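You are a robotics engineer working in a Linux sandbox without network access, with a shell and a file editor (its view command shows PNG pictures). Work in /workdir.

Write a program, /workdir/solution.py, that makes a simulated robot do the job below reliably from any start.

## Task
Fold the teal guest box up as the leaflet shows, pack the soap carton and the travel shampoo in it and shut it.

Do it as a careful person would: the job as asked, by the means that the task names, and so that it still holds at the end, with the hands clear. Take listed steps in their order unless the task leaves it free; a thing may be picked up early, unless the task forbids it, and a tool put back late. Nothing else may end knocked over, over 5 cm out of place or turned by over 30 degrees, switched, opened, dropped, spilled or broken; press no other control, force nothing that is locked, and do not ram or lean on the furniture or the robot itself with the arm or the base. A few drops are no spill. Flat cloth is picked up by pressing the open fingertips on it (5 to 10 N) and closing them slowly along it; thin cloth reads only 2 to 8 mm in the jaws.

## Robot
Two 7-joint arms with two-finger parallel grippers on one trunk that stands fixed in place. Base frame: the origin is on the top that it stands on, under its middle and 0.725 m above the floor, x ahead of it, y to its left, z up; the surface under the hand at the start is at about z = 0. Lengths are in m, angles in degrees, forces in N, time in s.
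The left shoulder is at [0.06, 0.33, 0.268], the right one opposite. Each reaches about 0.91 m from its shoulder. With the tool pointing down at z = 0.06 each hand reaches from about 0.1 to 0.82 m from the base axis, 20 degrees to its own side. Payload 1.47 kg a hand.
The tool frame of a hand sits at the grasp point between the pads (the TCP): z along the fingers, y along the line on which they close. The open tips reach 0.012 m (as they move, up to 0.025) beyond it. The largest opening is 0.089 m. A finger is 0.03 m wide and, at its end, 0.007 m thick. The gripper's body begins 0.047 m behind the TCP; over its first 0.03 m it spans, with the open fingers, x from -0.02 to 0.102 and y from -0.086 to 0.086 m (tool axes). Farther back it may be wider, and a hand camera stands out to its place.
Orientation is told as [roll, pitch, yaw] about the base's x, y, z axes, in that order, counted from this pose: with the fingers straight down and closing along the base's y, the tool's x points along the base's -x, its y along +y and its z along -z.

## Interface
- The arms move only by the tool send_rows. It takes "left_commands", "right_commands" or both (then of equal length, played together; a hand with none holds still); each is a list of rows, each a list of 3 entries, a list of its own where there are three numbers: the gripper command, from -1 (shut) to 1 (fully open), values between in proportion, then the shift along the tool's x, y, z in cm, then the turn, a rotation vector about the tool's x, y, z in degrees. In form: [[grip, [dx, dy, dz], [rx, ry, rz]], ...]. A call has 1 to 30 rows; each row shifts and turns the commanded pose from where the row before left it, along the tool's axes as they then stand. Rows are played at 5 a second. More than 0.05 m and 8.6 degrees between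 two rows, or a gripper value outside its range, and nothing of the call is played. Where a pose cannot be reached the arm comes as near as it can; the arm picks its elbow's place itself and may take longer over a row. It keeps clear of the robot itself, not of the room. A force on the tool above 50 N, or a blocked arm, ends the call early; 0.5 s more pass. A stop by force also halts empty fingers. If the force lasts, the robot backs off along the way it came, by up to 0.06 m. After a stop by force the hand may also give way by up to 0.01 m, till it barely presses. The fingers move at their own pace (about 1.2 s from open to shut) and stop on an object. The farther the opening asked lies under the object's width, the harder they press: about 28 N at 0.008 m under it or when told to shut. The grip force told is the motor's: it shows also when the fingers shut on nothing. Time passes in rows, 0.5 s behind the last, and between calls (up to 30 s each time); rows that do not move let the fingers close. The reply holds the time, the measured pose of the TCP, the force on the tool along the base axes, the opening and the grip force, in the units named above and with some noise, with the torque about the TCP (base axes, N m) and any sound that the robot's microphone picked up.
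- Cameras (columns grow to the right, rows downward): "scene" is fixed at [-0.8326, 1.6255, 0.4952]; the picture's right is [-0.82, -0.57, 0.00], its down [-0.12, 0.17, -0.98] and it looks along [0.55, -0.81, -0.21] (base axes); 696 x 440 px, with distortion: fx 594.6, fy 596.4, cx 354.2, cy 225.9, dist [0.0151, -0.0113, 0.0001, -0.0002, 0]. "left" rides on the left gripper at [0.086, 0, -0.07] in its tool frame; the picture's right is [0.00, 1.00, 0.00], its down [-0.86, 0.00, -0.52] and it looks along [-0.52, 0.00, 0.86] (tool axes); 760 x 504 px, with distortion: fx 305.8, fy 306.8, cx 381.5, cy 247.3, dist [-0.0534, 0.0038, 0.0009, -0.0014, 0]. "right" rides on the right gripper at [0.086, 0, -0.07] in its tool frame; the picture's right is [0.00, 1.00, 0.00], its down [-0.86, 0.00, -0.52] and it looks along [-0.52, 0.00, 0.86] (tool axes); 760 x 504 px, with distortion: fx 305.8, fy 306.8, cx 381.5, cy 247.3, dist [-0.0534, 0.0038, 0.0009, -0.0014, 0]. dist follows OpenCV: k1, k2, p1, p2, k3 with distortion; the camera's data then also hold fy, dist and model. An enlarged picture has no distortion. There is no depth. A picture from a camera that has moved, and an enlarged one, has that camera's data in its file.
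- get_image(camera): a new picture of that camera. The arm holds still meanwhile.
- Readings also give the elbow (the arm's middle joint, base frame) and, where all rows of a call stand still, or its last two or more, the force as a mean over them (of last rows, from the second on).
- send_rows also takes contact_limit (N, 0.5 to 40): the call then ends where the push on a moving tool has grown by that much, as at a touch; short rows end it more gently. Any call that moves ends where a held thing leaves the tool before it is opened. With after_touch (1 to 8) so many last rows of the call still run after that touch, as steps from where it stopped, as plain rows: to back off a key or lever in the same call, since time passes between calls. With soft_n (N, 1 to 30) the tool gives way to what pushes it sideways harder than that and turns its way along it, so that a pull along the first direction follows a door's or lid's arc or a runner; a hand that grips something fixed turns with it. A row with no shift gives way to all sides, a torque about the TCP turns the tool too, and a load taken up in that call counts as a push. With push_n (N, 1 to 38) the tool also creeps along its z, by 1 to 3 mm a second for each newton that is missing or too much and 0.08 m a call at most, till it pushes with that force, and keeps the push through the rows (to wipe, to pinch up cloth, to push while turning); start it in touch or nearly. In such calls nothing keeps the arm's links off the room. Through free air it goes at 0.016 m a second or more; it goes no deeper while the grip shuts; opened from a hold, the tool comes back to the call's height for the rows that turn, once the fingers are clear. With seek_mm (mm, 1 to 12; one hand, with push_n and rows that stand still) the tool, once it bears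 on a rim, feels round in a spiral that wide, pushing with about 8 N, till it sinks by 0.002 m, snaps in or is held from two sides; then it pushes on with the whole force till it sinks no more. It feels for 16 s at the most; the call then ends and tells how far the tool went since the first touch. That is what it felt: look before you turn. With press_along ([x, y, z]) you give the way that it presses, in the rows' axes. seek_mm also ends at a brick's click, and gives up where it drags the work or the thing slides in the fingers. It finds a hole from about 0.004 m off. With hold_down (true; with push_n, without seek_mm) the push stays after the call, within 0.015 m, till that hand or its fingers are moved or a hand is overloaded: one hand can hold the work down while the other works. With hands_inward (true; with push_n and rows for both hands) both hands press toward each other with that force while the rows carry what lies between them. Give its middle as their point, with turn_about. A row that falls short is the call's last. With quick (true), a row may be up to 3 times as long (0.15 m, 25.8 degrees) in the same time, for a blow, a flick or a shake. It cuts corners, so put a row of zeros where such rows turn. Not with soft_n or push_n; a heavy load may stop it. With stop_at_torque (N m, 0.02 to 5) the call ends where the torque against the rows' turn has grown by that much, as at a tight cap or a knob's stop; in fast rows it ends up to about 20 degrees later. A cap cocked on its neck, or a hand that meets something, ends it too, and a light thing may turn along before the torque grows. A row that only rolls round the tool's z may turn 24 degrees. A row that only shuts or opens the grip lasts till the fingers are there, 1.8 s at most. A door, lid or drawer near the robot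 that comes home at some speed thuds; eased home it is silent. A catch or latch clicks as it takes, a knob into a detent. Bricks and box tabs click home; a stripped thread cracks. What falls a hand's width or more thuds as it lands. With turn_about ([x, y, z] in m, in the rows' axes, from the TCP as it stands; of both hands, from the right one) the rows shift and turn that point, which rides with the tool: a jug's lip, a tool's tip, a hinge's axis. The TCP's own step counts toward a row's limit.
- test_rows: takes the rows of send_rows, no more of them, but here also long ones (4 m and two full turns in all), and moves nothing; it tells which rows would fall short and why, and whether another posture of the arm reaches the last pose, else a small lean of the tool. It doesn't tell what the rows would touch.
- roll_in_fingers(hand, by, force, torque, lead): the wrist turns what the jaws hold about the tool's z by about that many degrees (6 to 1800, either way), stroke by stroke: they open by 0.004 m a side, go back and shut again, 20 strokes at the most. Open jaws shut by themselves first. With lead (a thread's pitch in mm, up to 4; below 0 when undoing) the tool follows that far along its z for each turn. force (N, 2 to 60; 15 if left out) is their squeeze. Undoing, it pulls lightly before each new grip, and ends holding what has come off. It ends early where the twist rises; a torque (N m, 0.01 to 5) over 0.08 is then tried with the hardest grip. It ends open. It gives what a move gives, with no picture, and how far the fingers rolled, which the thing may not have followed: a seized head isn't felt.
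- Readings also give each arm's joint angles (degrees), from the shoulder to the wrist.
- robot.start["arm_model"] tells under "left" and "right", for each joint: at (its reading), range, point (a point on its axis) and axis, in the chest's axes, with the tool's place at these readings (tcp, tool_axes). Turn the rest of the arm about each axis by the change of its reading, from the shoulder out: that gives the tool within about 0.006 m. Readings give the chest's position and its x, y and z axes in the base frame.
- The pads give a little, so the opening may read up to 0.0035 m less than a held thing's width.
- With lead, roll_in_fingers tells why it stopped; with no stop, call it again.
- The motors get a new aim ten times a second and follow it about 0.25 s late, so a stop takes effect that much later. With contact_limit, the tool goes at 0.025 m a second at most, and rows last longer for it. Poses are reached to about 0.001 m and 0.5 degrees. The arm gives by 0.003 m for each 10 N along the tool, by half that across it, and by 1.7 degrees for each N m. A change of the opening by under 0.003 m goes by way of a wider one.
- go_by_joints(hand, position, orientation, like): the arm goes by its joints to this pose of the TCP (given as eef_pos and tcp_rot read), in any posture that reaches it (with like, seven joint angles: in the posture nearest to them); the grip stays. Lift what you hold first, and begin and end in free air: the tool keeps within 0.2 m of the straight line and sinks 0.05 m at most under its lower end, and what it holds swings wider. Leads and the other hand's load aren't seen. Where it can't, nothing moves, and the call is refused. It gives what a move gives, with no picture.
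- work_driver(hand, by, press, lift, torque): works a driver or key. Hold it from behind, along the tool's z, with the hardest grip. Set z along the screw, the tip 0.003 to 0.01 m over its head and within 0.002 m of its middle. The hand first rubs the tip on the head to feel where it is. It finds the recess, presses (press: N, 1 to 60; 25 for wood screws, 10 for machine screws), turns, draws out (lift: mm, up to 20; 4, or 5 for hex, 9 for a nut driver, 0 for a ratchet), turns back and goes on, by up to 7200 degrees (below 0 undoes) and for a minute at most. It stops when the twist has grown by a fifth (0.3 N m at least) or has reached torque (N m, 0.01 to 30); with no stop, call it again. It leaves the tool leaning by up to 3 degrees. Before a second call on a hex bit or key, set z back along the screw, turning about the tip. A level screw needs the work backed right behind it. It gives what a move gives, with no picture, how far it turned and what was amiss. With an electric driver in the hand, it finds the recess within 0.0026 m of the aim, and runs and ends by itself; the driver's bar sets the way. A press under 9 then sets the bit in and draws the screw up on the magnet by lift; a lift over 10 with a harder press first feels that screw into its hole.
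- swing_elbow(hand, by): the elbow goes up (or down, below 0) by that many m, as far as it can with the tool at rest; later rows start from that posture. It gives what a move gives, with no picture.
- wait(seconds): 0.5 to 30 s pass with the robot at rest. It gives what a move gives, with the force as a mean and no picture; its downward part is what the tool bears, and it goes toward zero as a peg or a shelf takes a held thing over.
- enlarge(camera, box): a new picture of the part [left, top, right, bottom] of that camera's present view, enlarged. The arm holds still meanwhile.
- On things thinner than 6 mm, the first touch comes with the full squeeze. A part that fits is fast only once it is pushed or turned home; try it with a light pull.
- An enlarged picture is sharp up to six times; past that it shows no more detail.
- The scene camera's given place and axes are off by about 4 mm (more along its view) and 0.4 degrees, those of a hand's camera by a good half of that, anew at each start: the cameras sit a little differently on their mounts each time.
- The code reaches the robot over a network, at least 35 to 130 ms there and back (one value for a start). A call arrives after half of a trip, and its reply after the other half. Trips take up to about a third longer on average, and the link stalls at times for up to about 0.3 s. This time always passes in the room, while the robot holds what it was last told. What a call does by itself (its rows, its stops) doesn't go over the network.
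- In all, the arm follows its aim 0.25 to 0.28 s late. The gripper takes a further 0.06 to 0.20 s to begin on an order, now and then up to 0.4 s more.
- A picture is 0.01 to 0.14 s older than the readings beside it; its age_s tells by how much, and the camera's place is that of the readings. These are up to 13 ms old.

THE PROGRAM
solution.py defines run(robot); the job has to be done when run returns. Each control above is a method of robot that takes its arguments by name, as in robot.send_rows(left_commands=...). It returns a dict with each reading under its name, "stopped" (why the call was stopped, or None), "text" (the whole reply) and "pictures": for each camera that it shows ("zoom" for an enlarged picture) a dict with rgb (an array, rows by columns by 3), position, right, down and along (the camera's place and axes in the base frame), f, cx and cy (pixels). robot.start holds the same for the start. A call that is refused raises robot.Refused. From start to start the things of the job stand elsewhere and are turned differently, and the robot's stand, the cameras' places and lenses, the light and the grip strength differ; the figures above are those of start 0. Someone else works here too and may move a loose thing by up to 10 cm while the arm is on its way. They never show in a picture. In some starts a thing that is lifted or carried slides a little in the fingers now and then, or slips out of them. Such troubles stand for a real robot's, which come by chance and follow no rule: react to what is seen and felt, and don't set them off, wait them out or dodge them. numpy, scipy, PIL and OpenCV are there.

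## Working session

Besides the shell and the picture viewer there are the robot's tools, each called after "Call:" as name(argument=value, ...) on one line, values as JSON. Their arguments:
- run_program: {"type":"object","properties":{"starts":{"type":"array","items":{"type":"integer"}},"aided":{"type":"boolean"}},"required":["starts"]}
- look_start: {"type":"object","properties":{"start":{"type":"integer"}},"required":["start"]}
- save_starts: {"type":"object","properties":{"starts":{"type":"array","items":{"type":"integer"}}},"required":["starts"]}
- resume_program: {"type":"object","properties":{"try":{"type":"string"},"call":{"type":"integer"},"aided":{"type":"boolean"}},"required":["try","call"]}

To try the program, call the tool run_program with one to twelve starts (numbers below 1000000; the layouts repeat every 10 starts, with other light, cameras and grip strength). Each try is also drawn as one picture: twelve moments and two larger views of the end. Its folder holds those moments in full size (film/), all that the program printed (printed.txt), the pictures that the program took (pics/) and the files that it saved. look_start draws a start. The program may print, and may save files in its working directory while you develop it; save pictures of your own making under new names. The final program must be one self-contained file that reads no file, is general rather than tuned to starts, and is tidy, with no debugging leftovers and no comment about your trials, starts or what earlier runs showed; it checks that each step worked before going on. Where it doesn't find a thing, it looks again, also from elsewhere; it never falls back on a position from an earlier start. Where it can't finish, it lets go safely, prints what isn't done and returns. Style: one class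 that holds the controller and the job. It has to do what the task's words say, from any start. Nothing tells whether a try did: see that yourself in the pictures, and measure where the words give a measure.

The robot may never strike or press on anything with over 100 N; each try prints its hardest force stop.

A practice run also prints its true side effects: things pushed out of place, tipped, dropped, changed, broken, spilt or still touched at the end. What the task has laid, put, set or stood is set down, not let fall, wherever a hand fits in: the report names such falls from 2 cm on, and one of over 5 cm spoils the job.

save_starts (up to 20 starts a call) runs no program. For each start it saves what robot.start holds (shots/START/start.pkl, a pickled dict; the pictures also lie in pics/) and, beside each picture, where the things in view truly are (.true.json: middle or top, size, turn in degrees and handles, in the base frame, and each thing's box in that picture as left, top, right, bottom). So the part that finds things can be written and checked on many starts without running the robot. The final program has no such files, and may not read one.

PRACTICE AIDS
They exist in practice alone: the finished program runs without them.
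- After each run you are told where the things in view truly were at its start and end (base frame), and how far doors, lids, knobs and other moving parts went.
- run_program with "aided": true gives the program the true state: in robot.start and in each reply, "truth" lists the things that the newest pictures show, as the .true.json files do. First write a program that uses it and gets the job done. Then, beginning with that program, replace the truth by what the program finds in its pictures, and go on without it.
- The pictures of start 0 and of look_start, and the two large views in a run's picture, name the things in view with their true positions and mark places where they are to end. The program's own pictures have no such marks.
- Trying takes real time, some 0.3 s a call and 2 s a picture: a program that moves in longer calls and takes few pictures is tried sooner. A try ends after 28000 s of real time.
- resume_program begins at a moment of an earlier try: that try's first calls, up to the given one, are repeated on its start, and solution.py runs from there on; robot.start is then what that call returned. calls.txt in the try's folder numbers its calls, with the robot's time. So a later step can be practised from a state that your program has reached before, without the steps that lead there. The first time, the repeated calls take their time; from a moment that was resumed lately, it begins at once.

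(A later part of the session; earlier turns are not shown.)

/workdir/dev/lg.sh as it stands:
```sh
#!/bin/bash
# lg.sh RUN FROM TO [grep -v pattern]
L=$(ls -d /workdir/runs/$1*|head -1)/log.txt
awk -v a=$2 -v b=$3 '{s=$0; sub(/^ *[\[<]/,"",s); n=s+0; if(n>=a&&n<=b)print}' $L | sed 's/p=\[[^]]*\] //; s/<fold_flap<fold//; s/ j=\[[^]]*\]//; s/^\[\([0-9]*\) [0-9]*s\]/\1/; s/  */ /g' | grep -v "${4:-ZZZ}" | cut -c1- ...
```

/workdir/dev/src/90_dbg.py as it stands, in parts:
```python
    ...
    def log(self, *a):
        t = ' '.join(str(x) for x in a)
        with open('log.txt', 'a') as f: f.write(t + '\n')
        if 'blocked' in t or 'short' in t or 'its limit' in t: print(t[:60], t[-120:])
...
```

```bash
cd /workdir && cat dev/src/50_walls.py dev/src/60_items.py dev/src/90_dbg.py
```

```text
    # ------------------------------------------------------------------ setting up the walls

    def lift_side(self, side):
        """Creases an outer wall by its standing inner wall, so that a finger can get under it later."""
        hand, name = HANDS[side < 0], ("outer", side)
        flat = Pose(self.at(side * 153.6, 0, 30), tool(-self.axes[:, 1]), 0.0)

        def raised(angle, tilt):
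            corner = self.swung(Pose(self.at(side * 153.6, 0, CARD / 2), flat.axes, 0.0), name, angle).tip
            axes = self.swung(flat, name, tilt).axes
            return Pose(corner - axes[:, 2] * 0.029, axes, 0.0)

        poses = [raised(angle, min(angle, 27)) for angle in (self.folds[name], 10, 20, 30, 42, 42, 42, 30, 18)]
        self.pinch(hand, poses[0], poses, gap=0.04)
        self.move(hand, *poses[1:], spin=25)
        self.let_go(hand)

    def ear_grasp(self, side, wall, lean, camera):
        """A pinch on a back ear with the back wall at the angle `wall` and the hand leaning forward."""
        along, up = 27, 26
        tip = self.at(side * 88.5, HALF_V + along * cosd(wall) - up * sind(wall), CARD / 2 + along * sind(wall) + up * cosd(wall))
        return Pose(tip, turn(self.axes[:, 0], lean) @ tool(camera * self.axes[:, 1]), 0.0)

    def raise_back(self, side):
        """Swings the back wall up by its ears, hand over hand. The hand opposite `side` keeps hold."""
        first, second = HANDS[side < 0], HANDS[side > 0]
        lower = [self.ear_grasp(side, wall, wall - 5, 1) for wall in range(0, 46, 5)]
        upper = [self.ear_grasp(-side, wall, wall - 63, -1) for wall in range(45, 91, 5)]
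        self.make_room(first, self.at(0, 0))
        self.pinch(first, lower[0], lower, gap=0.035)
        self.move(first, *lower[1:], spin=20)
        self.peek('back45')  #dbg
        self.pinch(second, upper[0], upper, gap=0.035)
        self.let_go(first)
        self.rise(first, 0.12)
        self.move(second, *upper[1:], spin=20)

    def straddle(self, side, outer, lean, gap):
        """A pose over a side wall, given the outer fingertip's place (u, z) and the lean outward."""
        half = 500 * gap
        tip = self.at(side * (outer[0] - half * cosd(lean)), 0, outer[1] + half * sind(lean))
        return Pose(tip, turn(self.axes[:, 1], side * lean) @ tool(-self.axes[:, 1]), gap)

    def roll_side(self, side):
        """One finger raises the outer wall; the other presses the inner wall down till its tabs lock."""
        hand, poses = HANDS[side < 0], []
        for angle in np.linspace(12, 90, 14):
            lean = np.interp(angle, [12, 60], [15, 28])
            slope = min(angle, 90 - lean) if angle > 90 - lean else 90 - lean
            back = angle if angle > 90 - lean else slope
            u = HALF_U + WALL * cosd(angle) - 11 * cosd(back) + 1.0
            z = CARD / 2 + WALL * sind(angle) - 11 * sind(back)
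            poses.append(self.straddle(side, (u, max(z, 3)), lean, OPEN))
        entry = [self.straddle(side, (172, z), 15, OPEN) for z in (85, 30)] + [self.straddle(side, (160, 3), 15, OPEN)]
        outside = HALF_U + CARD / 2 + 0.5
        closing = [self.straddle(side, (outside, z), lean, gap) for z, lean, gap in
                   ((56, 33, OPEN), (56, 33, 0.046), (50, 16, 0.043), (43, 0, 0.039), (32, 0, 0.026), (28, 0, 0.014))]
        shut = self.straddle(side, (HALF_U - 2.4, 28), 0, 0.0)
        self.travel(hand, entry[0], 0.1, then=entry[1:] + poses + closing)
        self.move(hand, *entry[1:], speed=0.08)
        self.peek('entry', hand)  #dbg
        self.move(hand, *poses[:5], speed=0.04)
        self.peek('p5', hand)  #dbg
        self.move(hand, *poses[5:10], speed=0.04)
        self.peek('p10', hand)  #dbg
        self.move(hand, *poses[10:], speed=0.04)
        self.peek('outer up', hand)  #dbg
        for pose in closing:
            self.move(hand, pose, pose, pose, speed=0.03, spin=20)
            self.peek('closing', hand)  #dbg
        self.move(hand, shut, shut, shut, shut, speed=0.03)
        self.peek('shut', hand)  #dbg
        self.let_go(hand, 0.03)
    # ------------------------------------------------------------------ soap and shampoo

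    def item_grasps(self, name):
        """Grasps across an item's width as (hand, pose), the easiest first."""
        centre, yaw = self.items[name]
        along, plans = turn(Z, yaw) @ X, []
        for hand in HANDS:
            if SIDE[hand] * centre[1] < -0.3:
                continue
            for camera in (along, -along):
                for lean in (0, 15, -15, 30, -30):
                    axes = turn(np.cross(Z, along), lean) @ tool(camera)
                    pose = Pose(np.r_[centre[:2], 0.005 + FINGER / 2 * abs(sind(lean))], axes, ITEMS[name][1] + 0.03)
                    wrist = pose.tip - axes[:, 2] * 0.3
                    own, other = (np.linalg.norm((wrist - self.shoulder(h))[:2]) for h in (hand, OTHER[hand]))
                    camera_at = pose.tip + axes @ [0.1, 0, -0.1]
                    bodies = [np.linalg.norm((camera_at - self.shoulder(h))[:2]) - 0.13 for h in HANDS]
                    merit = min(own - 0.22, other - 0.22, *bodies, np.linalg.norm(camera_at[:2]) - 0.1,
                                np.linalg.norm(wrist[:2] + 0.04 * X[:2]) - 0.14, 0.002 * (160 - abs(self.wrist_angle(hand, pose))), 0.02)
                    plans.append((merit - 0.0004 * abs(lean) - 0.03 * own, hand, pose))
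        plans.sort(key=lambda plan: -plan[0])
        return [plan[1:] for plan in plans]

    def pick(self, name):
        hand, grasp = self.item_grasps(name)[0]
        self.make_room(hand, grasp.tip)
        self.travel(hand, grasp._replace(tip=grasp.tip + Z * 0.05), 0.1, then=[grasp])
        self.move(hand, grasp, speed=0.08)
        self.set_gap(hand, ITEMS[name][1] - 0.01)
        self.rise(hand, 0.1)
        return hand, grasp

    def set_down(self, name, hand, grasp, place, along):
        """Puts the held item down at `place` with its length along `along`."""
        poses = []
        for direction in (along, -along):
            axes = turn(Z, heading(direction) - heading(grasp.axes[:, 0])) @ grasp.axes
            poses.append(Pose(place + Z * grasp.tip[2], axes, self.aim[hand].gap))
        pose = min(poses, key=lambda pose: abs(self.wrist_angle(hand, pose)))
        self.make_room(hand, place)
        self.travel(hand, pose._replace(tip=pose.tip + Z * 0.008), 0.1)
        self.touch_down(hand, floor=pose.tip[2] - 0.004)
        self.set_gap(hand, ITEMS[name][1] + 0.012)
        self.rise(hand, 0.1)
        self.items[name] = place, heading(along)

    def put_aside(self, name):
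        hand, grasp = self.pick(name)
        self.set_down(name, hand, grasp, np.array([0.27, SIDE[hand] * 0.345, 0.0]), Y)

    # ---- dev only
    def dbg_init(self):
        import time, pickle
        np.set_printoptions(precision=4, suppress=True, linewidth=200)
        self.t0 = time.time(); self.shots = []; self.truth = {}; self.verbose = True
        self.scene = self.robot.start.get('pictures', {}).get('scene'); self.press = ''
        job = self
        class Count:
            def __init__(s, r): s.r = r; s.start = r.start; s.Refused = r.Refused; s.n = CALL0
            def __getattr__(s, k):
                f = getattr(s.r, k)
                def g(**kw):
                    s.n += 1; r = f(**kw); job.note(r); return r
                return g
        self.robot = Count(self.robot); self.note(self.robot.start)
    def note(self, r):
        for t in r.get('truth', []): self.truth[t['name'].replace('teal guest box ', '')] = t
        for l in r.get('text', '').split('\n'):
            if l.startswith('hardest press') and l != self.press: self.press = l; print('!!!!', l)
    def dbg_row(self, paths, options):
        import time, sys
        f = sys._getframe(1); names = []
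        while f and len(names) < 3:
            if f.f_code.co_name not in ('play', 'move', '<lambda>', 'run'): names.append(f.f_code.co_name)
            f = f.f_back
            if f and f.f_code.co_name == 'run': break
        for h in paths:
            m = self.measured(h, self.aim[h].gap); e = 1000 * (m.tip - self.aim[h].tip)
            ea = np.degrees(np.linalg.norm(Rotation.from_matrix(m.axes.T @ self.aim[h].axes).as_rotvec()))
            loc = '' if self.centre is None else np.round(1000 * self.axes.T @ (m.tip - self.centre), 1)
            c = self.crowding(h, self.joints(h))
            self.log(f"[{self.robot.n} {self.reply['clock']:.0f}s] {'<'.join(names)} {h[0]} p={m.tip.round(3)} b={loc} e={e.round(1)}/{ea:.0f} F={self.reply[h+'_ft_force']} w={1000*self.width(h):.1f}"
                  + (f" CROWD{c.argmax()}={c.max():.3f}" if c.max() > 0.004 and c.argmax() < 9 else '') + f" j={self.joints(h)[[1, 2, 6]].round().astype(int)}" , (self.reply['stopped'] or '').replace('the force on the tool changed by as much as was asked', 'touch').split(';')[0].split('(the read')[0][11:90],
                  *[l for l in self.reply['text'].split('\n') if any(w in l for w in ('sound', 'short', 'heard', 'click'))])
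    def log(self, *a):
        t = ' '.join(str(x) for x in a)
        with open('log.txt', 'a') as f: f.write(t + '\n')
        if 'blocked' in t or 'short' in t or 'its limit' in t: print(t[:60], t[-120:])
    def true_box(self):
        t = self.truth['teal guest box']; self.set_frame(t['centre'], t['yaw'])
        for k, n in (('soap', 'soap carton'), ('shampoo', 'travel shampoo')):
            if n in self.truth: self.items[k] = np.array(self.truth[n]['centre']), self.truth[n]['yaw']
        names = {'front wall': 'front', 'back wall': 'back', 'lid': 'lid', 'tuck flap': 'tuck'}
        for w, s in (('left', -1), ('right', 1)):
            for a, b in (('front ear',) * 2, ('back ear',) * 2, ('outer wall', 'outer'), ('wall top', 'rim'), ('inner wall', 'inner'), ('lid wing', 'wing')): names[w + ' ' + a] = (b, s)
        for n, k in names.items():
            if n in self.truth: self.folds[k] = self.truth[n]['now']
    def look(self): self.tlook('look')
    def tlook(self, tag=''):
        self.peek(tag); self.true_box()
    def peek(self, tag='', cam='scene', at=None, half=0.2):
        if cam == 'scene':
            if self.scene is None: self.scene = self.robot.get_image(camera='scene')['pictures']['scene']
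            c = self.scene; P = self.at(0, 0, 40) if at is None else at
            d = P - np.array(c['position']); z = d @ c['along']; q = (c['f'] * (d @ c['right']) / z + c['cx'], c['f'] * (d @ c['down']) / z + c['cy'])
            w = half * c['f'] / np.linalg.norm(d); H, W = c['rgb'].shape[:2]
            r = self.robot.enlarge(camera='scene', box=[int(x) for x in (max(0, q[0] - w), max(0, q[1] - w * .63), min(W, q[0] + w), min(H, q[1] + w * .63))]); rgb = r['pictures']['zoom']['rgb']
        else:
            r = self.robot.get_image(camera=cam); rgb = r['pictures'][cam]['rgb'][70:400, 120:640]
        self.show(rgb, tag); self.angles(r, tag)
    def angles(self, r, tag=''):
        o = []
        for t in sorted(r.get('truth', []), key=lambda t: t['name']):
            n = t['name'].split()
            if 'now' in t and abs(t['now']) > 1.5: o.append(''.join(w[0] for w in n[3:]).upper() + ('g' if n[-1] == 'wing' else '') + f"={t['now']:.0f}")
            if t['name'] == 'teal guest box': o.insert(0, f"box={t['centre']} yaw={t['yaw']} tilt={t['tilt']}")
        self.log(f'   <{self.robot.n}> {tag}:', ' '.join(o))
    def show(self, rgb, tag):
        from PIL import Image
        im = cv2.resize(np.ascontiguousarray(rgb), (500, 316), interpolation=cv2.INTER_AREA); cv2.putText(im, f'{self.robot.n} {tag}', (5, 20), 0, 0.6, (255, 0, 0), 2); self.shots.append(im)
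        k = (len(self.shots) - 1) // 12; ims = self.shots[12 * k:]; ims = ims + [ims[0] * 0] * (-len(ims) % 3)
        Image.fromarray(np.vstack([np.hstack(ims[i:i + 3]) for i in range(0, len(ims), 3)])).save(f'sheet{k}.png')
    def checkpoint(self, tag):
        import pickle
        keep = {k: v for k, v in self.__dict__.items() if k not in ('robot', 'shots', 't0')}; keep['aim'] = {h: tuple(p) for h, p in self.aim.items()}
        pickle.dump(keep, open(f'ck_{self.robot.n}.pkl', 'wb')); print(f'ck {tag} {self.robot.n}', end='; ')
    def restore(self):
        import pickle
        if CKPT:
            keep = pickle.load(open(CKPT, 'rb')); self.__dict__.update(keep); self.robot.n = CALL0; self.aim = {h: Pose(*p) for h, p in self.aim.items()}
```

```bash
cd /workdir && W=200 dev/lg.sh 033 215 265; ls runs/033_start7; cat dev/build.py; nproc; free -g
```

```text
215 set_gap<travel<pinch r b=[-230.6 0.9 96.2] e=[ 0.1 -0.1 0.7]/0 F=[0.1, 0.4, -0.2] w=35.6 
216 by_joints<travel<pinch r b=[-88.4 78. 95.8] e=[-0.5 0.1 0.4]/0 F=[-0.6, -0.3, 0.1] w=35.6 CROWD1=0.006 
217 pinch<raise_back<back r b=[-88.7 59.2 37.6] e=[-0.1 -0.2 -0.8]/0 F=[0.0, 0.5, -0.1] w=35.6 
218 set_gap<pinch<raise_back r b=[-88.8 58.1 38. ] e=[ 0.9 -0.3 -0.5]/0 F=[-0.8, -2.2, -0.2] w=2.0 
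219 pinch<raise_back<back r b=[-88.7 58.1 38. ] e=[ 0.9 -0.2 -0.5]/0 F=[-0.1, -1.6, 0.5] w=2.0 
220 set_gap<let_go<raise_back l b=[86.7 59.2 39.1] e=[-0.2 -1.8 0.7]/0 F=[-0.4, 0.3, -1.1] w=35.4 
221 let_go<raise_back<back l b=[89.6 20.4 87.5] e=[0. 1.1 3.1]/0 F=[-1.0, -0.1, 0.3] w=35.4 
222 rise<raise_back<back l b=[ 89.2 21.5 120.6] e=[-1. 0.7 0.6]/0 F=[-0.4, -0.3, -0.3] w=35.4 
223 raise_back<back r b=[-88.8 32.1 27.6] e=[ 0.2 -0.3 -0.4]/0 F=[-0.5, 0.3, -0.4] w=2.0 
 <224> back up: box=[0.292, 0.026, 0.001] yaw=90.0 tilt=1 BW=89 FW=72 LBE=90 LFE=92 LIW=86 LWT=8 RBE=89 RFE=93 RIW=84
225 set_gap<travel<pinch l b=[ 89.2 20.8 120.1] e=[-0.4 0.7 0.1]/0 F=[0.4, 0.7, -0.5] w=40.1 
226 by_joints<travel<pinch l b=[153.5 -0.1 89.9] e=[ 0.1 0.1 -0.1]/0 F=[0.2, -0.2, -0.4] w=40.1 
227 pinch<lift_side<lift l b=[153.8 0.9 30. ] e=[-0.9 0.3 -0. ]/0 F=[-0.3, -0.1, -0.8] w=40.1 
228 set_gap<pinch<lift_side l b=[153.6 -0.8 30.1] e=[0.8 0. 0.1]/0 F=[-0.9, -0.8, 2.1] w=2.1 
229 pinch<lift_side<lift l b=[153.5 -0.1 30.2] e=[ 0.1 -0. -0.5]/0 F=[-0.1, 0.1, 1.0] w=2.1 
230 lift_side<lift l b=[141.5 0.4 47.7] e=[-0.4 -0.1 -0.3]/0 F=[0.6, 0.7, -0.4] w=2.1 
231 set_gap<let_go<lift_side l b=[141.6 0.4 47.5] e=[-0.4 0.1 -0.5]/0 F=[-0.1, -0.4, 0.3] w=34.6 
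232 let_go<lift_side<lift l b=[123.8 2.3 104.8] e=[-2.3 0.8 -0.3]/0 F=[0.6, -0.3, -0.4] w=34.6 
 <233> lifted: box=[0.292, 0.026, 0.001] yaw=90.0 tilt=1 BW=89 LBE=90 LFE=92 LIW=86 LWT=8 RBE=89 RFE=93 RIW=84 RWT=7
234 by_joints<true_up<rise l b=[122.7 0.4 105.6] e=[-0.4 -0.3 0.5]/0 F=[-0.2, -0.3, 0.2] w=34.6 
235 set_gap<travel<roll_side l b=[123.3 0.1 105.1] e=[-0.1 0.3 0. ]/0 F=[-0.8, 0.6, 0.6] w=88.9 
236 by_joints<travel<roll_side l b=[128.8 -0.2 100.2] e=[ 0.2 -0.2 0.2]/0 F=[0.3, -0.7, 0.1] w=88.9 
237 travel<roll_side<roll l b=[130.1 -0.5 96.2] e=[ 0.5 1.1 -0.3]/0 F=[-0.2, -0.2, 0.0] w=88.9 
238 roll_side<roll l b=[117.8 1. 12.9] e=[-1. 0.8 -1.6]/0 F=[0.8, -0.5, 2.3] w=88.9 
 <239> entry: box=[0.292, 0.026, 0.001] yaw=91.0 tilt=1 BW=89 LBE=90 LFE=92 LIW=86 LWT=8 RBE=89 RFE=93 RIW=91 ROW=11 RWT=8
240 roll_side<roll l b=[93. 0.5 40.6] e=[-0.5 -0.3 -0.7]/0 F=[-0.4, 1.0, 0.3] w=88.9 
 <241> p5: box=[0.292, 0.026, 0.001] yaw=90.0 tilt=1 BW=89 LBE=90 LFE=92 LIW=86 LWT=8 RBE=89 RFE=93 RIW=85 ROW=38 RWT=8
242 roll_side<roll l b=[72. 0.5 65.1] e=[-0.5 0.4 0. ]/0 F=[0.7, -0.6, 0.1] w=88.9 
 <243> p10: box=[0.292, 0.026, 0.002] yaw=90.0 tilt=1 BW=89 LBE=90 LFE=92 LIW=86 LWT=8 RBE=89 RFE=93 RIW=85 ROW=65 RWT=8
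244 roll_side<roll l b=[53.2 1.5 68.5] e=[-1.5 0.9 -0.7]/0 F=[0.5, 0.3, -0.2] w=88.9 
 <245> outer up: box=[0.292, 0.026, 0.001] yaw=90.0 tilt=1 BW=89 LBE=90 LFE=92 LIW=86 LWT=8 RBE=89 RFE=93 RIW=85 ROW=88 RWT=8
246 roll_side<roll l b=[54.7 1.2 80.2] e=[-1.2 -0. 0. ]/0 F=[0.5, 0.9, 0.1] w=88.9 
 <247> closing: box=[0.293, 0.025, 0.002] yaw=90.0 tilt=1 BW=89 LBE=91 LFE=92 LIW=86 LWT=8 RBE=89 RFE=92 RIW=85 ROW=88 RWT=8
248 roll_side<roll l b=[73.4 0.5 69.4] e=[-0.5 0.6 0.8]/0 F=[-0.8, 0.6, 0.0] w=46.4 
 <249> closing: box=[0.294, 0.025, 0.001] yaw=89.0 tilt=1 BW=89 LBE=91 LFE=92 LIW=86 LWT=8 RBE=89 RFE=92 RIW=85 ROW=87 RWT=8
250 roll_side<roll l b=[72.1 -0.3 55.7] e=[ 0.3 0.7 -0.3]/0 F=[-0.1, 1.4, -0.5] w=43.6 
 <251> closing: box=[0.295, 0.024, 0.002] yaw=89.0 tilt=1 BW=89 LBE=92 LFE=92 LIW=86 LWT=8 RBE=89 RFE=92 RIW=90 ROW=86 RWT=8
252 roll_side<roll l b=[66.5 -3. 53.1] e=[ 3. -6.1 10.1]/2 F=[-6.0, 0.7, 26.9] w=41.6 
 <253> closing: box=[0.297, 0.024, 0.001] yaw=88.0 tilt=0 BW=88 LBE=92 LFE=92 LIW=86 LWT=8 RBE=164 RFE=106 RIW=96 ROW=92 RWT=5
254 roll_side<roll l b=[66.5 -3.8 52.9] e=[ 3.8 -12.5 20.9]/3 F=[-2.1, 4.7, 7.4] w=36.4 row 4 (left hand): the force on the tool passed its limit at 54 N 
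 <255> closing: box=[0.297, 0.022, 0.001] yaw=88.0 tilt=0 BW=87 LBE=93 LFE=92 LIW=86 LWT=8 RBE=163 RFE=105 RIW=101 ROW=93
256 roll_side<roll l b=[67.8 -4.5 54.8] e=[ 4.5 -17.3 26.8]/3 F=[-1.8, 5.1, 5.2] w=31.3 row 5 (left hand): the force on the tool passed its limit at 58 N 
 <257> closing: box=[0.298, 0.021, 0.001] yaw=88.0 tilt=0 BW=87 LBE=93 LFE=92 LIW=86 LWT=8 RBE=162 RFE=103 RIW=104 ROW=94 RWT=-3
258 roll_side<roll l b=[69.1 -5.7 57.5] e=[ 5.7 -19.1 29.5]/3 F=[-1.9, 4.8, 7.4] w=24.8 row 5 (left hand): the force on the tool passed its limit at 58 N 
 <259> shut: box=[0.298, 0.02, 0.001] yaw=87.0 tilt=0 BW=87 LBE=94 LFE=92 LIW=86 LWT=8 RBE=162 RFE=103 RIW=104 ROW=94 RWT=-3
260 set_gap<let_go<roll_side l b=[68.9 -6.3 55.3] e=[ 0.6 -0.3 -2.2]/0 F=[1.5, 2.0, 0.8] w=31.0 
261 let_go<roll_side<roll l b=[ 71.3 -5.7 115.2] e=[ 0.1 -0.7 -2.2]/0 F=[-0.4, -0.1, -1.0] w=30.3 
 <262> rolled: box=[0.3, 0.02, 0.001] yaw=86.0 tilt=0 BW=87 LBE=94 LFE=92 LIW=86 LWT=8 RBE=97 RFE=93 RIW=85 RWT=4
calls.txt
ck_13.pkl
ck_205.pkl
ck_224.pkl
ck_233.pkl
ck_262.pkl
ck_57.pkl
ck_98.pkl
film
film.png
log.txt
pics
printed.txt
sheet0.png
sheet1.png
sheet2.png
sheet3.png
solution.py
#!/usr/bin/env python3
"""build.py main.py [try call] : dev build;  build.py --final : final build"""
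import sys,glob,os,re
os.chdir('/workdir')
final=sys.argv[1]=='--final'
out=''
for f in sorted(glob.glob('dev/src/[0-8]*.py')): out+=open(f).read()
if final:
    out=''.join(l for l in out.splitlines(True) if not l.rstrip().endswith('#dbg'))
    out=out.rstrip('\n')+'\n\n\ndef run(robot):\n    Job(robot).do()\n'
else:
    out+=open('dev/src/90_dbg.py').read()
    ck,c0='',0
    if len(sys.argv)>2:
        c0=int(sys.argv[3]); ck=f'/workdir/runs/{sys.argv[2]}/ck_{c0}.pkl'; assert os.path.exists(ck),ck
    out+=f'\nCKPT={ck!r}; CALL0={c0}\n'+open(sys.argv[1]).read()
open('solution.py','w').write(out); compile(out,'solution.py','exec'); print(len(out.splitlines()),'lines')
2
               total        used        free      shared  buff/cache   available
Mem:               3           0           3           0           0           3
Swap:              0           0           0
```

View /workdir/runs/033_start7/sheet2.png

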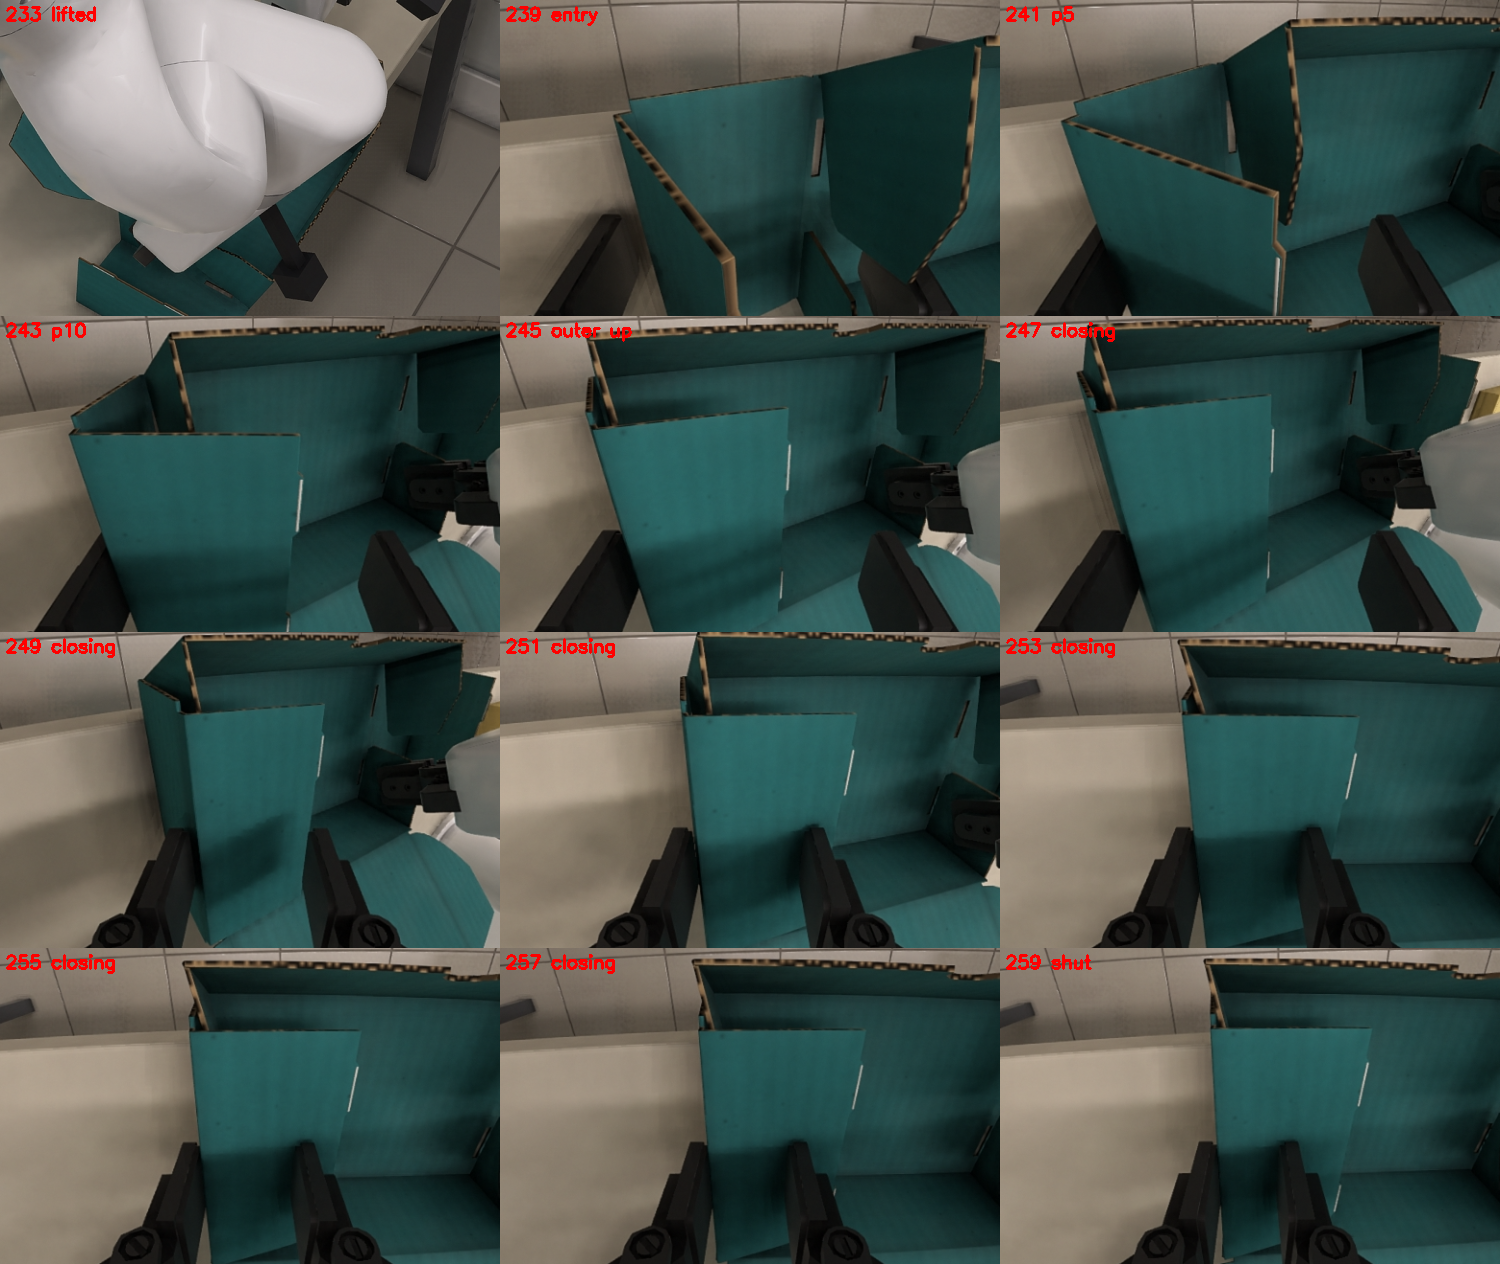

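View /workdir/runs/033_start7/sheet3.png

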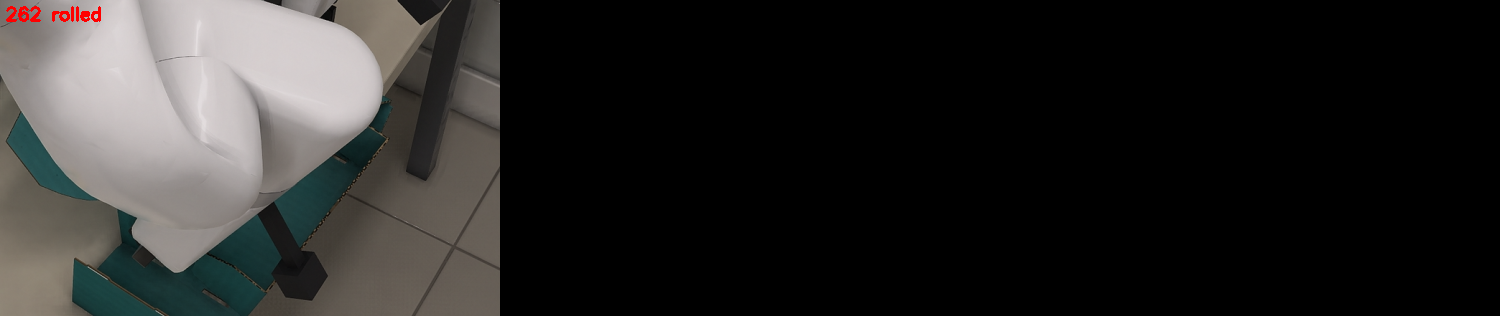

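```bash
cd /workdir && grep -l "FW=1[5-6][0-9]\|front wall.*16[0-9]" runs/*/printed.txt runs/*/log.txt 2>/dev/null | head; grep -h "FW=1[4-6][0-9]" runs/*/printed.txt runs/*/log.txt 2>/dev/null | cut -c1-200 | head -20; head -30 runs/033_start7/calls.txt | cut -c1-160; ls runs
```

```text
runs/012_start1/printed.txt
   <26> fold 150: box=[0.225, 0.103, 0.001] yaw=46.0 tilt=0 FW=147 LFE=-18 RFE=-18
   <31> fold 172: box=[0.225, 0.103, 0.001] yaw=46.0 tilt=0 FW=163 LFE=-72 RFE=-72
1 1.4 s send_rows
2 4.1 s go_by_joints
3 5.4 s send_rows
4 7.1 s send_rows
5 8.6 s send_rows
6 9.8 s send_rows
7 12.4 s go_by_joints
8 13.4 s send_rows
9 15.1 s send_rows
10 16.5 s send_rows
11 17.7 s send_rows
12 18.5 s go_by_joints
13 18.6 s enlarge
14 22.3 s send_rows
15 27.2 s go_by_joints
16 28.0 s send_rows
17 31.0 s send_rows
18 33.7 s go_by_joints
19 34.9 s send_rows
20 36.6 s send_rows
21 38.2 s send_rows
22 39.2 s send_rows
23 40.7 s send_rows
24 41.9 s send_rows
25 43.1 s send_rows
26 44.2 s send_rows
27 45.4 s send_rows
28 46.6 s send_rows
29 47.8 s send_rows
30 54.0 s send_rows
002_start3
003_start3
004_start1
005_start1
006_start1
007_start1
008_start1
009_start1
010_start1
011_start1
012_start1
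013_start1
014_start5
015_start0
015_start4
015_start6
015_start9
016_start15
016_start25
016_start35
016_start5
017_start1
018_start1
019_start1
020_start1
021_start1
021_start11
021_start21
021_start31
021_start41
021_start51
022_start1
023_start1
024_start1
025_start1
026_start1
027_start1
028_start1
029_start7
030_start7
031_start7
032_start7
033_start7
```

```bash
cd /workdir && python3 - <<'E'
import re,collections
L=open('runs/033_start7/log.txt').read().split('\n')
t0=0;acc=collections.OrderedDict();n=collections.Counter()
for l in L:
    m=re.match(r'\[(\d+) (\d+)s\] (\S+)',l)
    if m:
        t=int(m[2]);k=m[3]
        k='<'.join(k.split('<')[:2])
        acc[k]=acc.get(k,0)+t-t0;n[k]+=1;t0=t
for k,v in sorted(acc.items(),key=lambda x:-x[1]): print(v,n[k],k)
E
cat runs/033_start7/printed.txt | cut -c1-300; ls -la --time-style=full-iso runs/033_start7 | cut -c30-; ls runs/033_start7/pics | head; ls runs/033_start7/pics | wc -l
```

```text
103 35 fold_flap<fold
44 16 by_joints<travel
31 26 press_against<fold_flap
28 11 roll_side<roll
27 10 set_gap<travel
21 21 by_joints<true_up
17 6 set_gap<pinch
17 6 set_gap<let_go
16 14 rise<travel
16 6 sweep_front_ear<ears
8 5 travel<hold_down
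8 5 touch_down<hold_down
8 2 raise_back<back
7 5 hold_down<fold_flap
6 5 travel<fold_flap
6 5 touch_down<fold_flap
5 2 travel<pinch
5 2 carry<front
5 4 let_go<ears
4 4 pinch<raise_back
4 1 lift_side<lift
3 4 pinch<hold_front
3 2 hold_front<ears
3 2 travel<sweep_front_ear
3 2 rise<flaps
2 1 pick<soap
2 1 set_gap<pick
2 1 touch_down<set_down
2 1 rise<set_down
2 2 rise<front
2 2 pinch<carry
2 2 let_go<front
2 2 rise<sweep_front_ear
2 1 travel<park
2 2 pinch<lift_side
1 1 travel<pick
1 1 rise<pick
1 1 travel<set_down
1 1 set_gap<set_down
1 1 let_go<raise_back
1 1 rise<raise_back
1 1 let_go<lift_side
1 1 travel<roll_side
1 1 let_go<roll_side
ck soap 13; ck front 57; ck ears 98; ck flaps 205; ck back 224; ck lift 233; [254 415s] roll_side<roll l p=[0.296 0.093 0.053] b=[66.5 -3 .5  20.9]/3 F=[-2.1, 4.7, 7.4] w=36.4 j=[-20  61  19] row 4 (left hand): the force on the tool passed its limit at 54 N 
[256 418s] roll_side<roll l p=[0.297 0.094 0.055] b=[67.8 -4 .3  26.8]/3 F=[-1.8, 5.1, 5.2] w=31.3 j=[-20  60  18] row 5 (left hand): the force on the tool passed its limit at 58 N 
[258 421s] roll_side<roll l p=[0.298 0.095 0.057] b=[69.1 -5 .1  29.5]/3 F=[-1.9, 4.8, 7.4] w=24.8 j=[-20  59  18] row 5 (left hand): the force on the tool passed its limit at 58 N 
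ck roll 262; 

4096 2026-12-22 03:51:34.052917723 +0000 .
4096 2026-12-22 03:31:44.876876739 +0000 ..
5650 1970-01-01 00:00:00.000000000 +0000 calls.txt
1032 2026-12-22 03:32:23.164069362 +0000 ck_13.pkl
8117 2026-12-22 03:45:59.238298188 +0000 ck_205.pkl
1617 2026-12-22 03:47:37.276909563 +0000 ck_224.pkl
1648 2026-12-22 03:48:22.648706038 +0000 ck_233.pkl
1715 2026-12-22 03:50:41.614814782 +0000 ck_262.pkl
1239 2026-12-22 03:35:32.861814399 +0000 ck_57.pkl
1529 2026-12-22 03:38:22.470853029 +0000 ck_98.pkl
4096 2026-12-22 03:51:33.980917720 +0000 film
4610 1970-01-01 00:00:00.000000000 +0000 film.png
6778 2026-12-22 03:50:41.608915915 +0000 log.txt
4096 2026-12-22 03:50:41.401643962 +0000 pics
 636 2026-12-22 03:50:41.614814782 +0000 printed.txt
1180 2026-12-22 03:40:01.596893858 +0000 sheet0.png
4743 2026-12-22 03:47:37.268909562 +0000 sheet1.png
7584 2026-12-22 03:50:25.636915365 +0000 sheet2.png
6296 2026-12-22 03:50:41.608915915 +0000 sheet3.png
8106 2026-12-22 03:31:44.892290954 +0000 solution.py
000_left.json
000_left.png
000_right.json
000_right.png
000_scene.json
000_scene.png
016_zoom.json
016_zoom.png
041_zoom.json
041_zoom.png
80
```

```bash
cd /workdir && cut -c1-190 runs/012_start1/printed.txt | sed -n 18,45p; cat runs/033_start7/pics/016_zoom.json; ls shots/0 shots/0/pics; cat dev/off.py dev/cam.py
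```

```text
   <31> fold 172: box=[0.225, 0.103, 0.001] yaw=46.0 tilt=0 FW=163 LFE=-72 RFE=-72
   <33> rel 172: box=[0.225, 0.103, 0.001] yaw=46.0 tilt=0 FW=94 LFE=-40 RFE=-40
   <35> later: box=[0.225, 0.103, 0.001] yaw=46.0 tilt=0 FW=94 LFE=-40 RFE=-40
{"position": [0.571, -0.4942, 0.8032], "right": [0.8426, 0.5386, 0.0], "down": [0.404, -0.6319, -0.6615], "along": [-0.3563, 0.5573, -0.75], "f": 1710.1, "cx": 516.5, "cy": 140.4, "age_s": 0.115}shots/0:
pics
start.pkl

shots/0/pics:
000_left.json
000_left.png
000_left.true.json
000_right.json
000_right.png
000_right.true.json
000_scene.json
000_scene.png
000_scene.true.json
import pickle,sys,types,os,numpy as np
def load(start=1):
    src=open('/workdir/solution.py').read(); m=types.ModuleType('sol'); exec(compile(src,'solution.py','exec'),m.__dict__)
    st=pickle.load(open(f'/workdir/shots/{start}/start.pkl','rb'))
    class R: pass
    R.start=st; R.Refused=Exception
    return m,m.Job(R)
import numpy as np, cv2
def project(c,P):
    P=np.asarray(P,float); d=P-np.array(c['position'])
    z=d@np.array(c['along']); x=d@np.array(c['right'])/z; y=d@np.array(c['down'])/z
    k=c.get('dist')
    if k is not None:
        r2=x*x+y*y; g=1+k[0]*r2+k[1]*r2**2+k[4]*r2**3
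        x,y=x*g+2*k[2]*x*y+k[3]*(r2+2*x*x), y*g+k[2]*(r2+2*y*y)+2*k[3]*x*y
    return np.stack([c['f']*x+c['cx'],c.get('fy',c['f'])*y+c['cy']],-1)
def rectify(c,centre,yaw,ext,res,z=0.002):
    u=np.arange(ext[0],ext[1],res); v=np.arange(ext[3],ext[2],-res)
    U,V=np.meshgrid(u,v); a=np.radians(yaw)
    P=np.stack([centre[0]+U*np.cos(a)-V*np.sin(a),centre[1]+U*np.sin(a)+V*np.cos(a),U*0+z],-1)
    q=project(c,P).astype(np.float32)
    return cv2.remap(c['rgb'],q[...,0],q[...,1],cv2.INTER_LINEAR)
```

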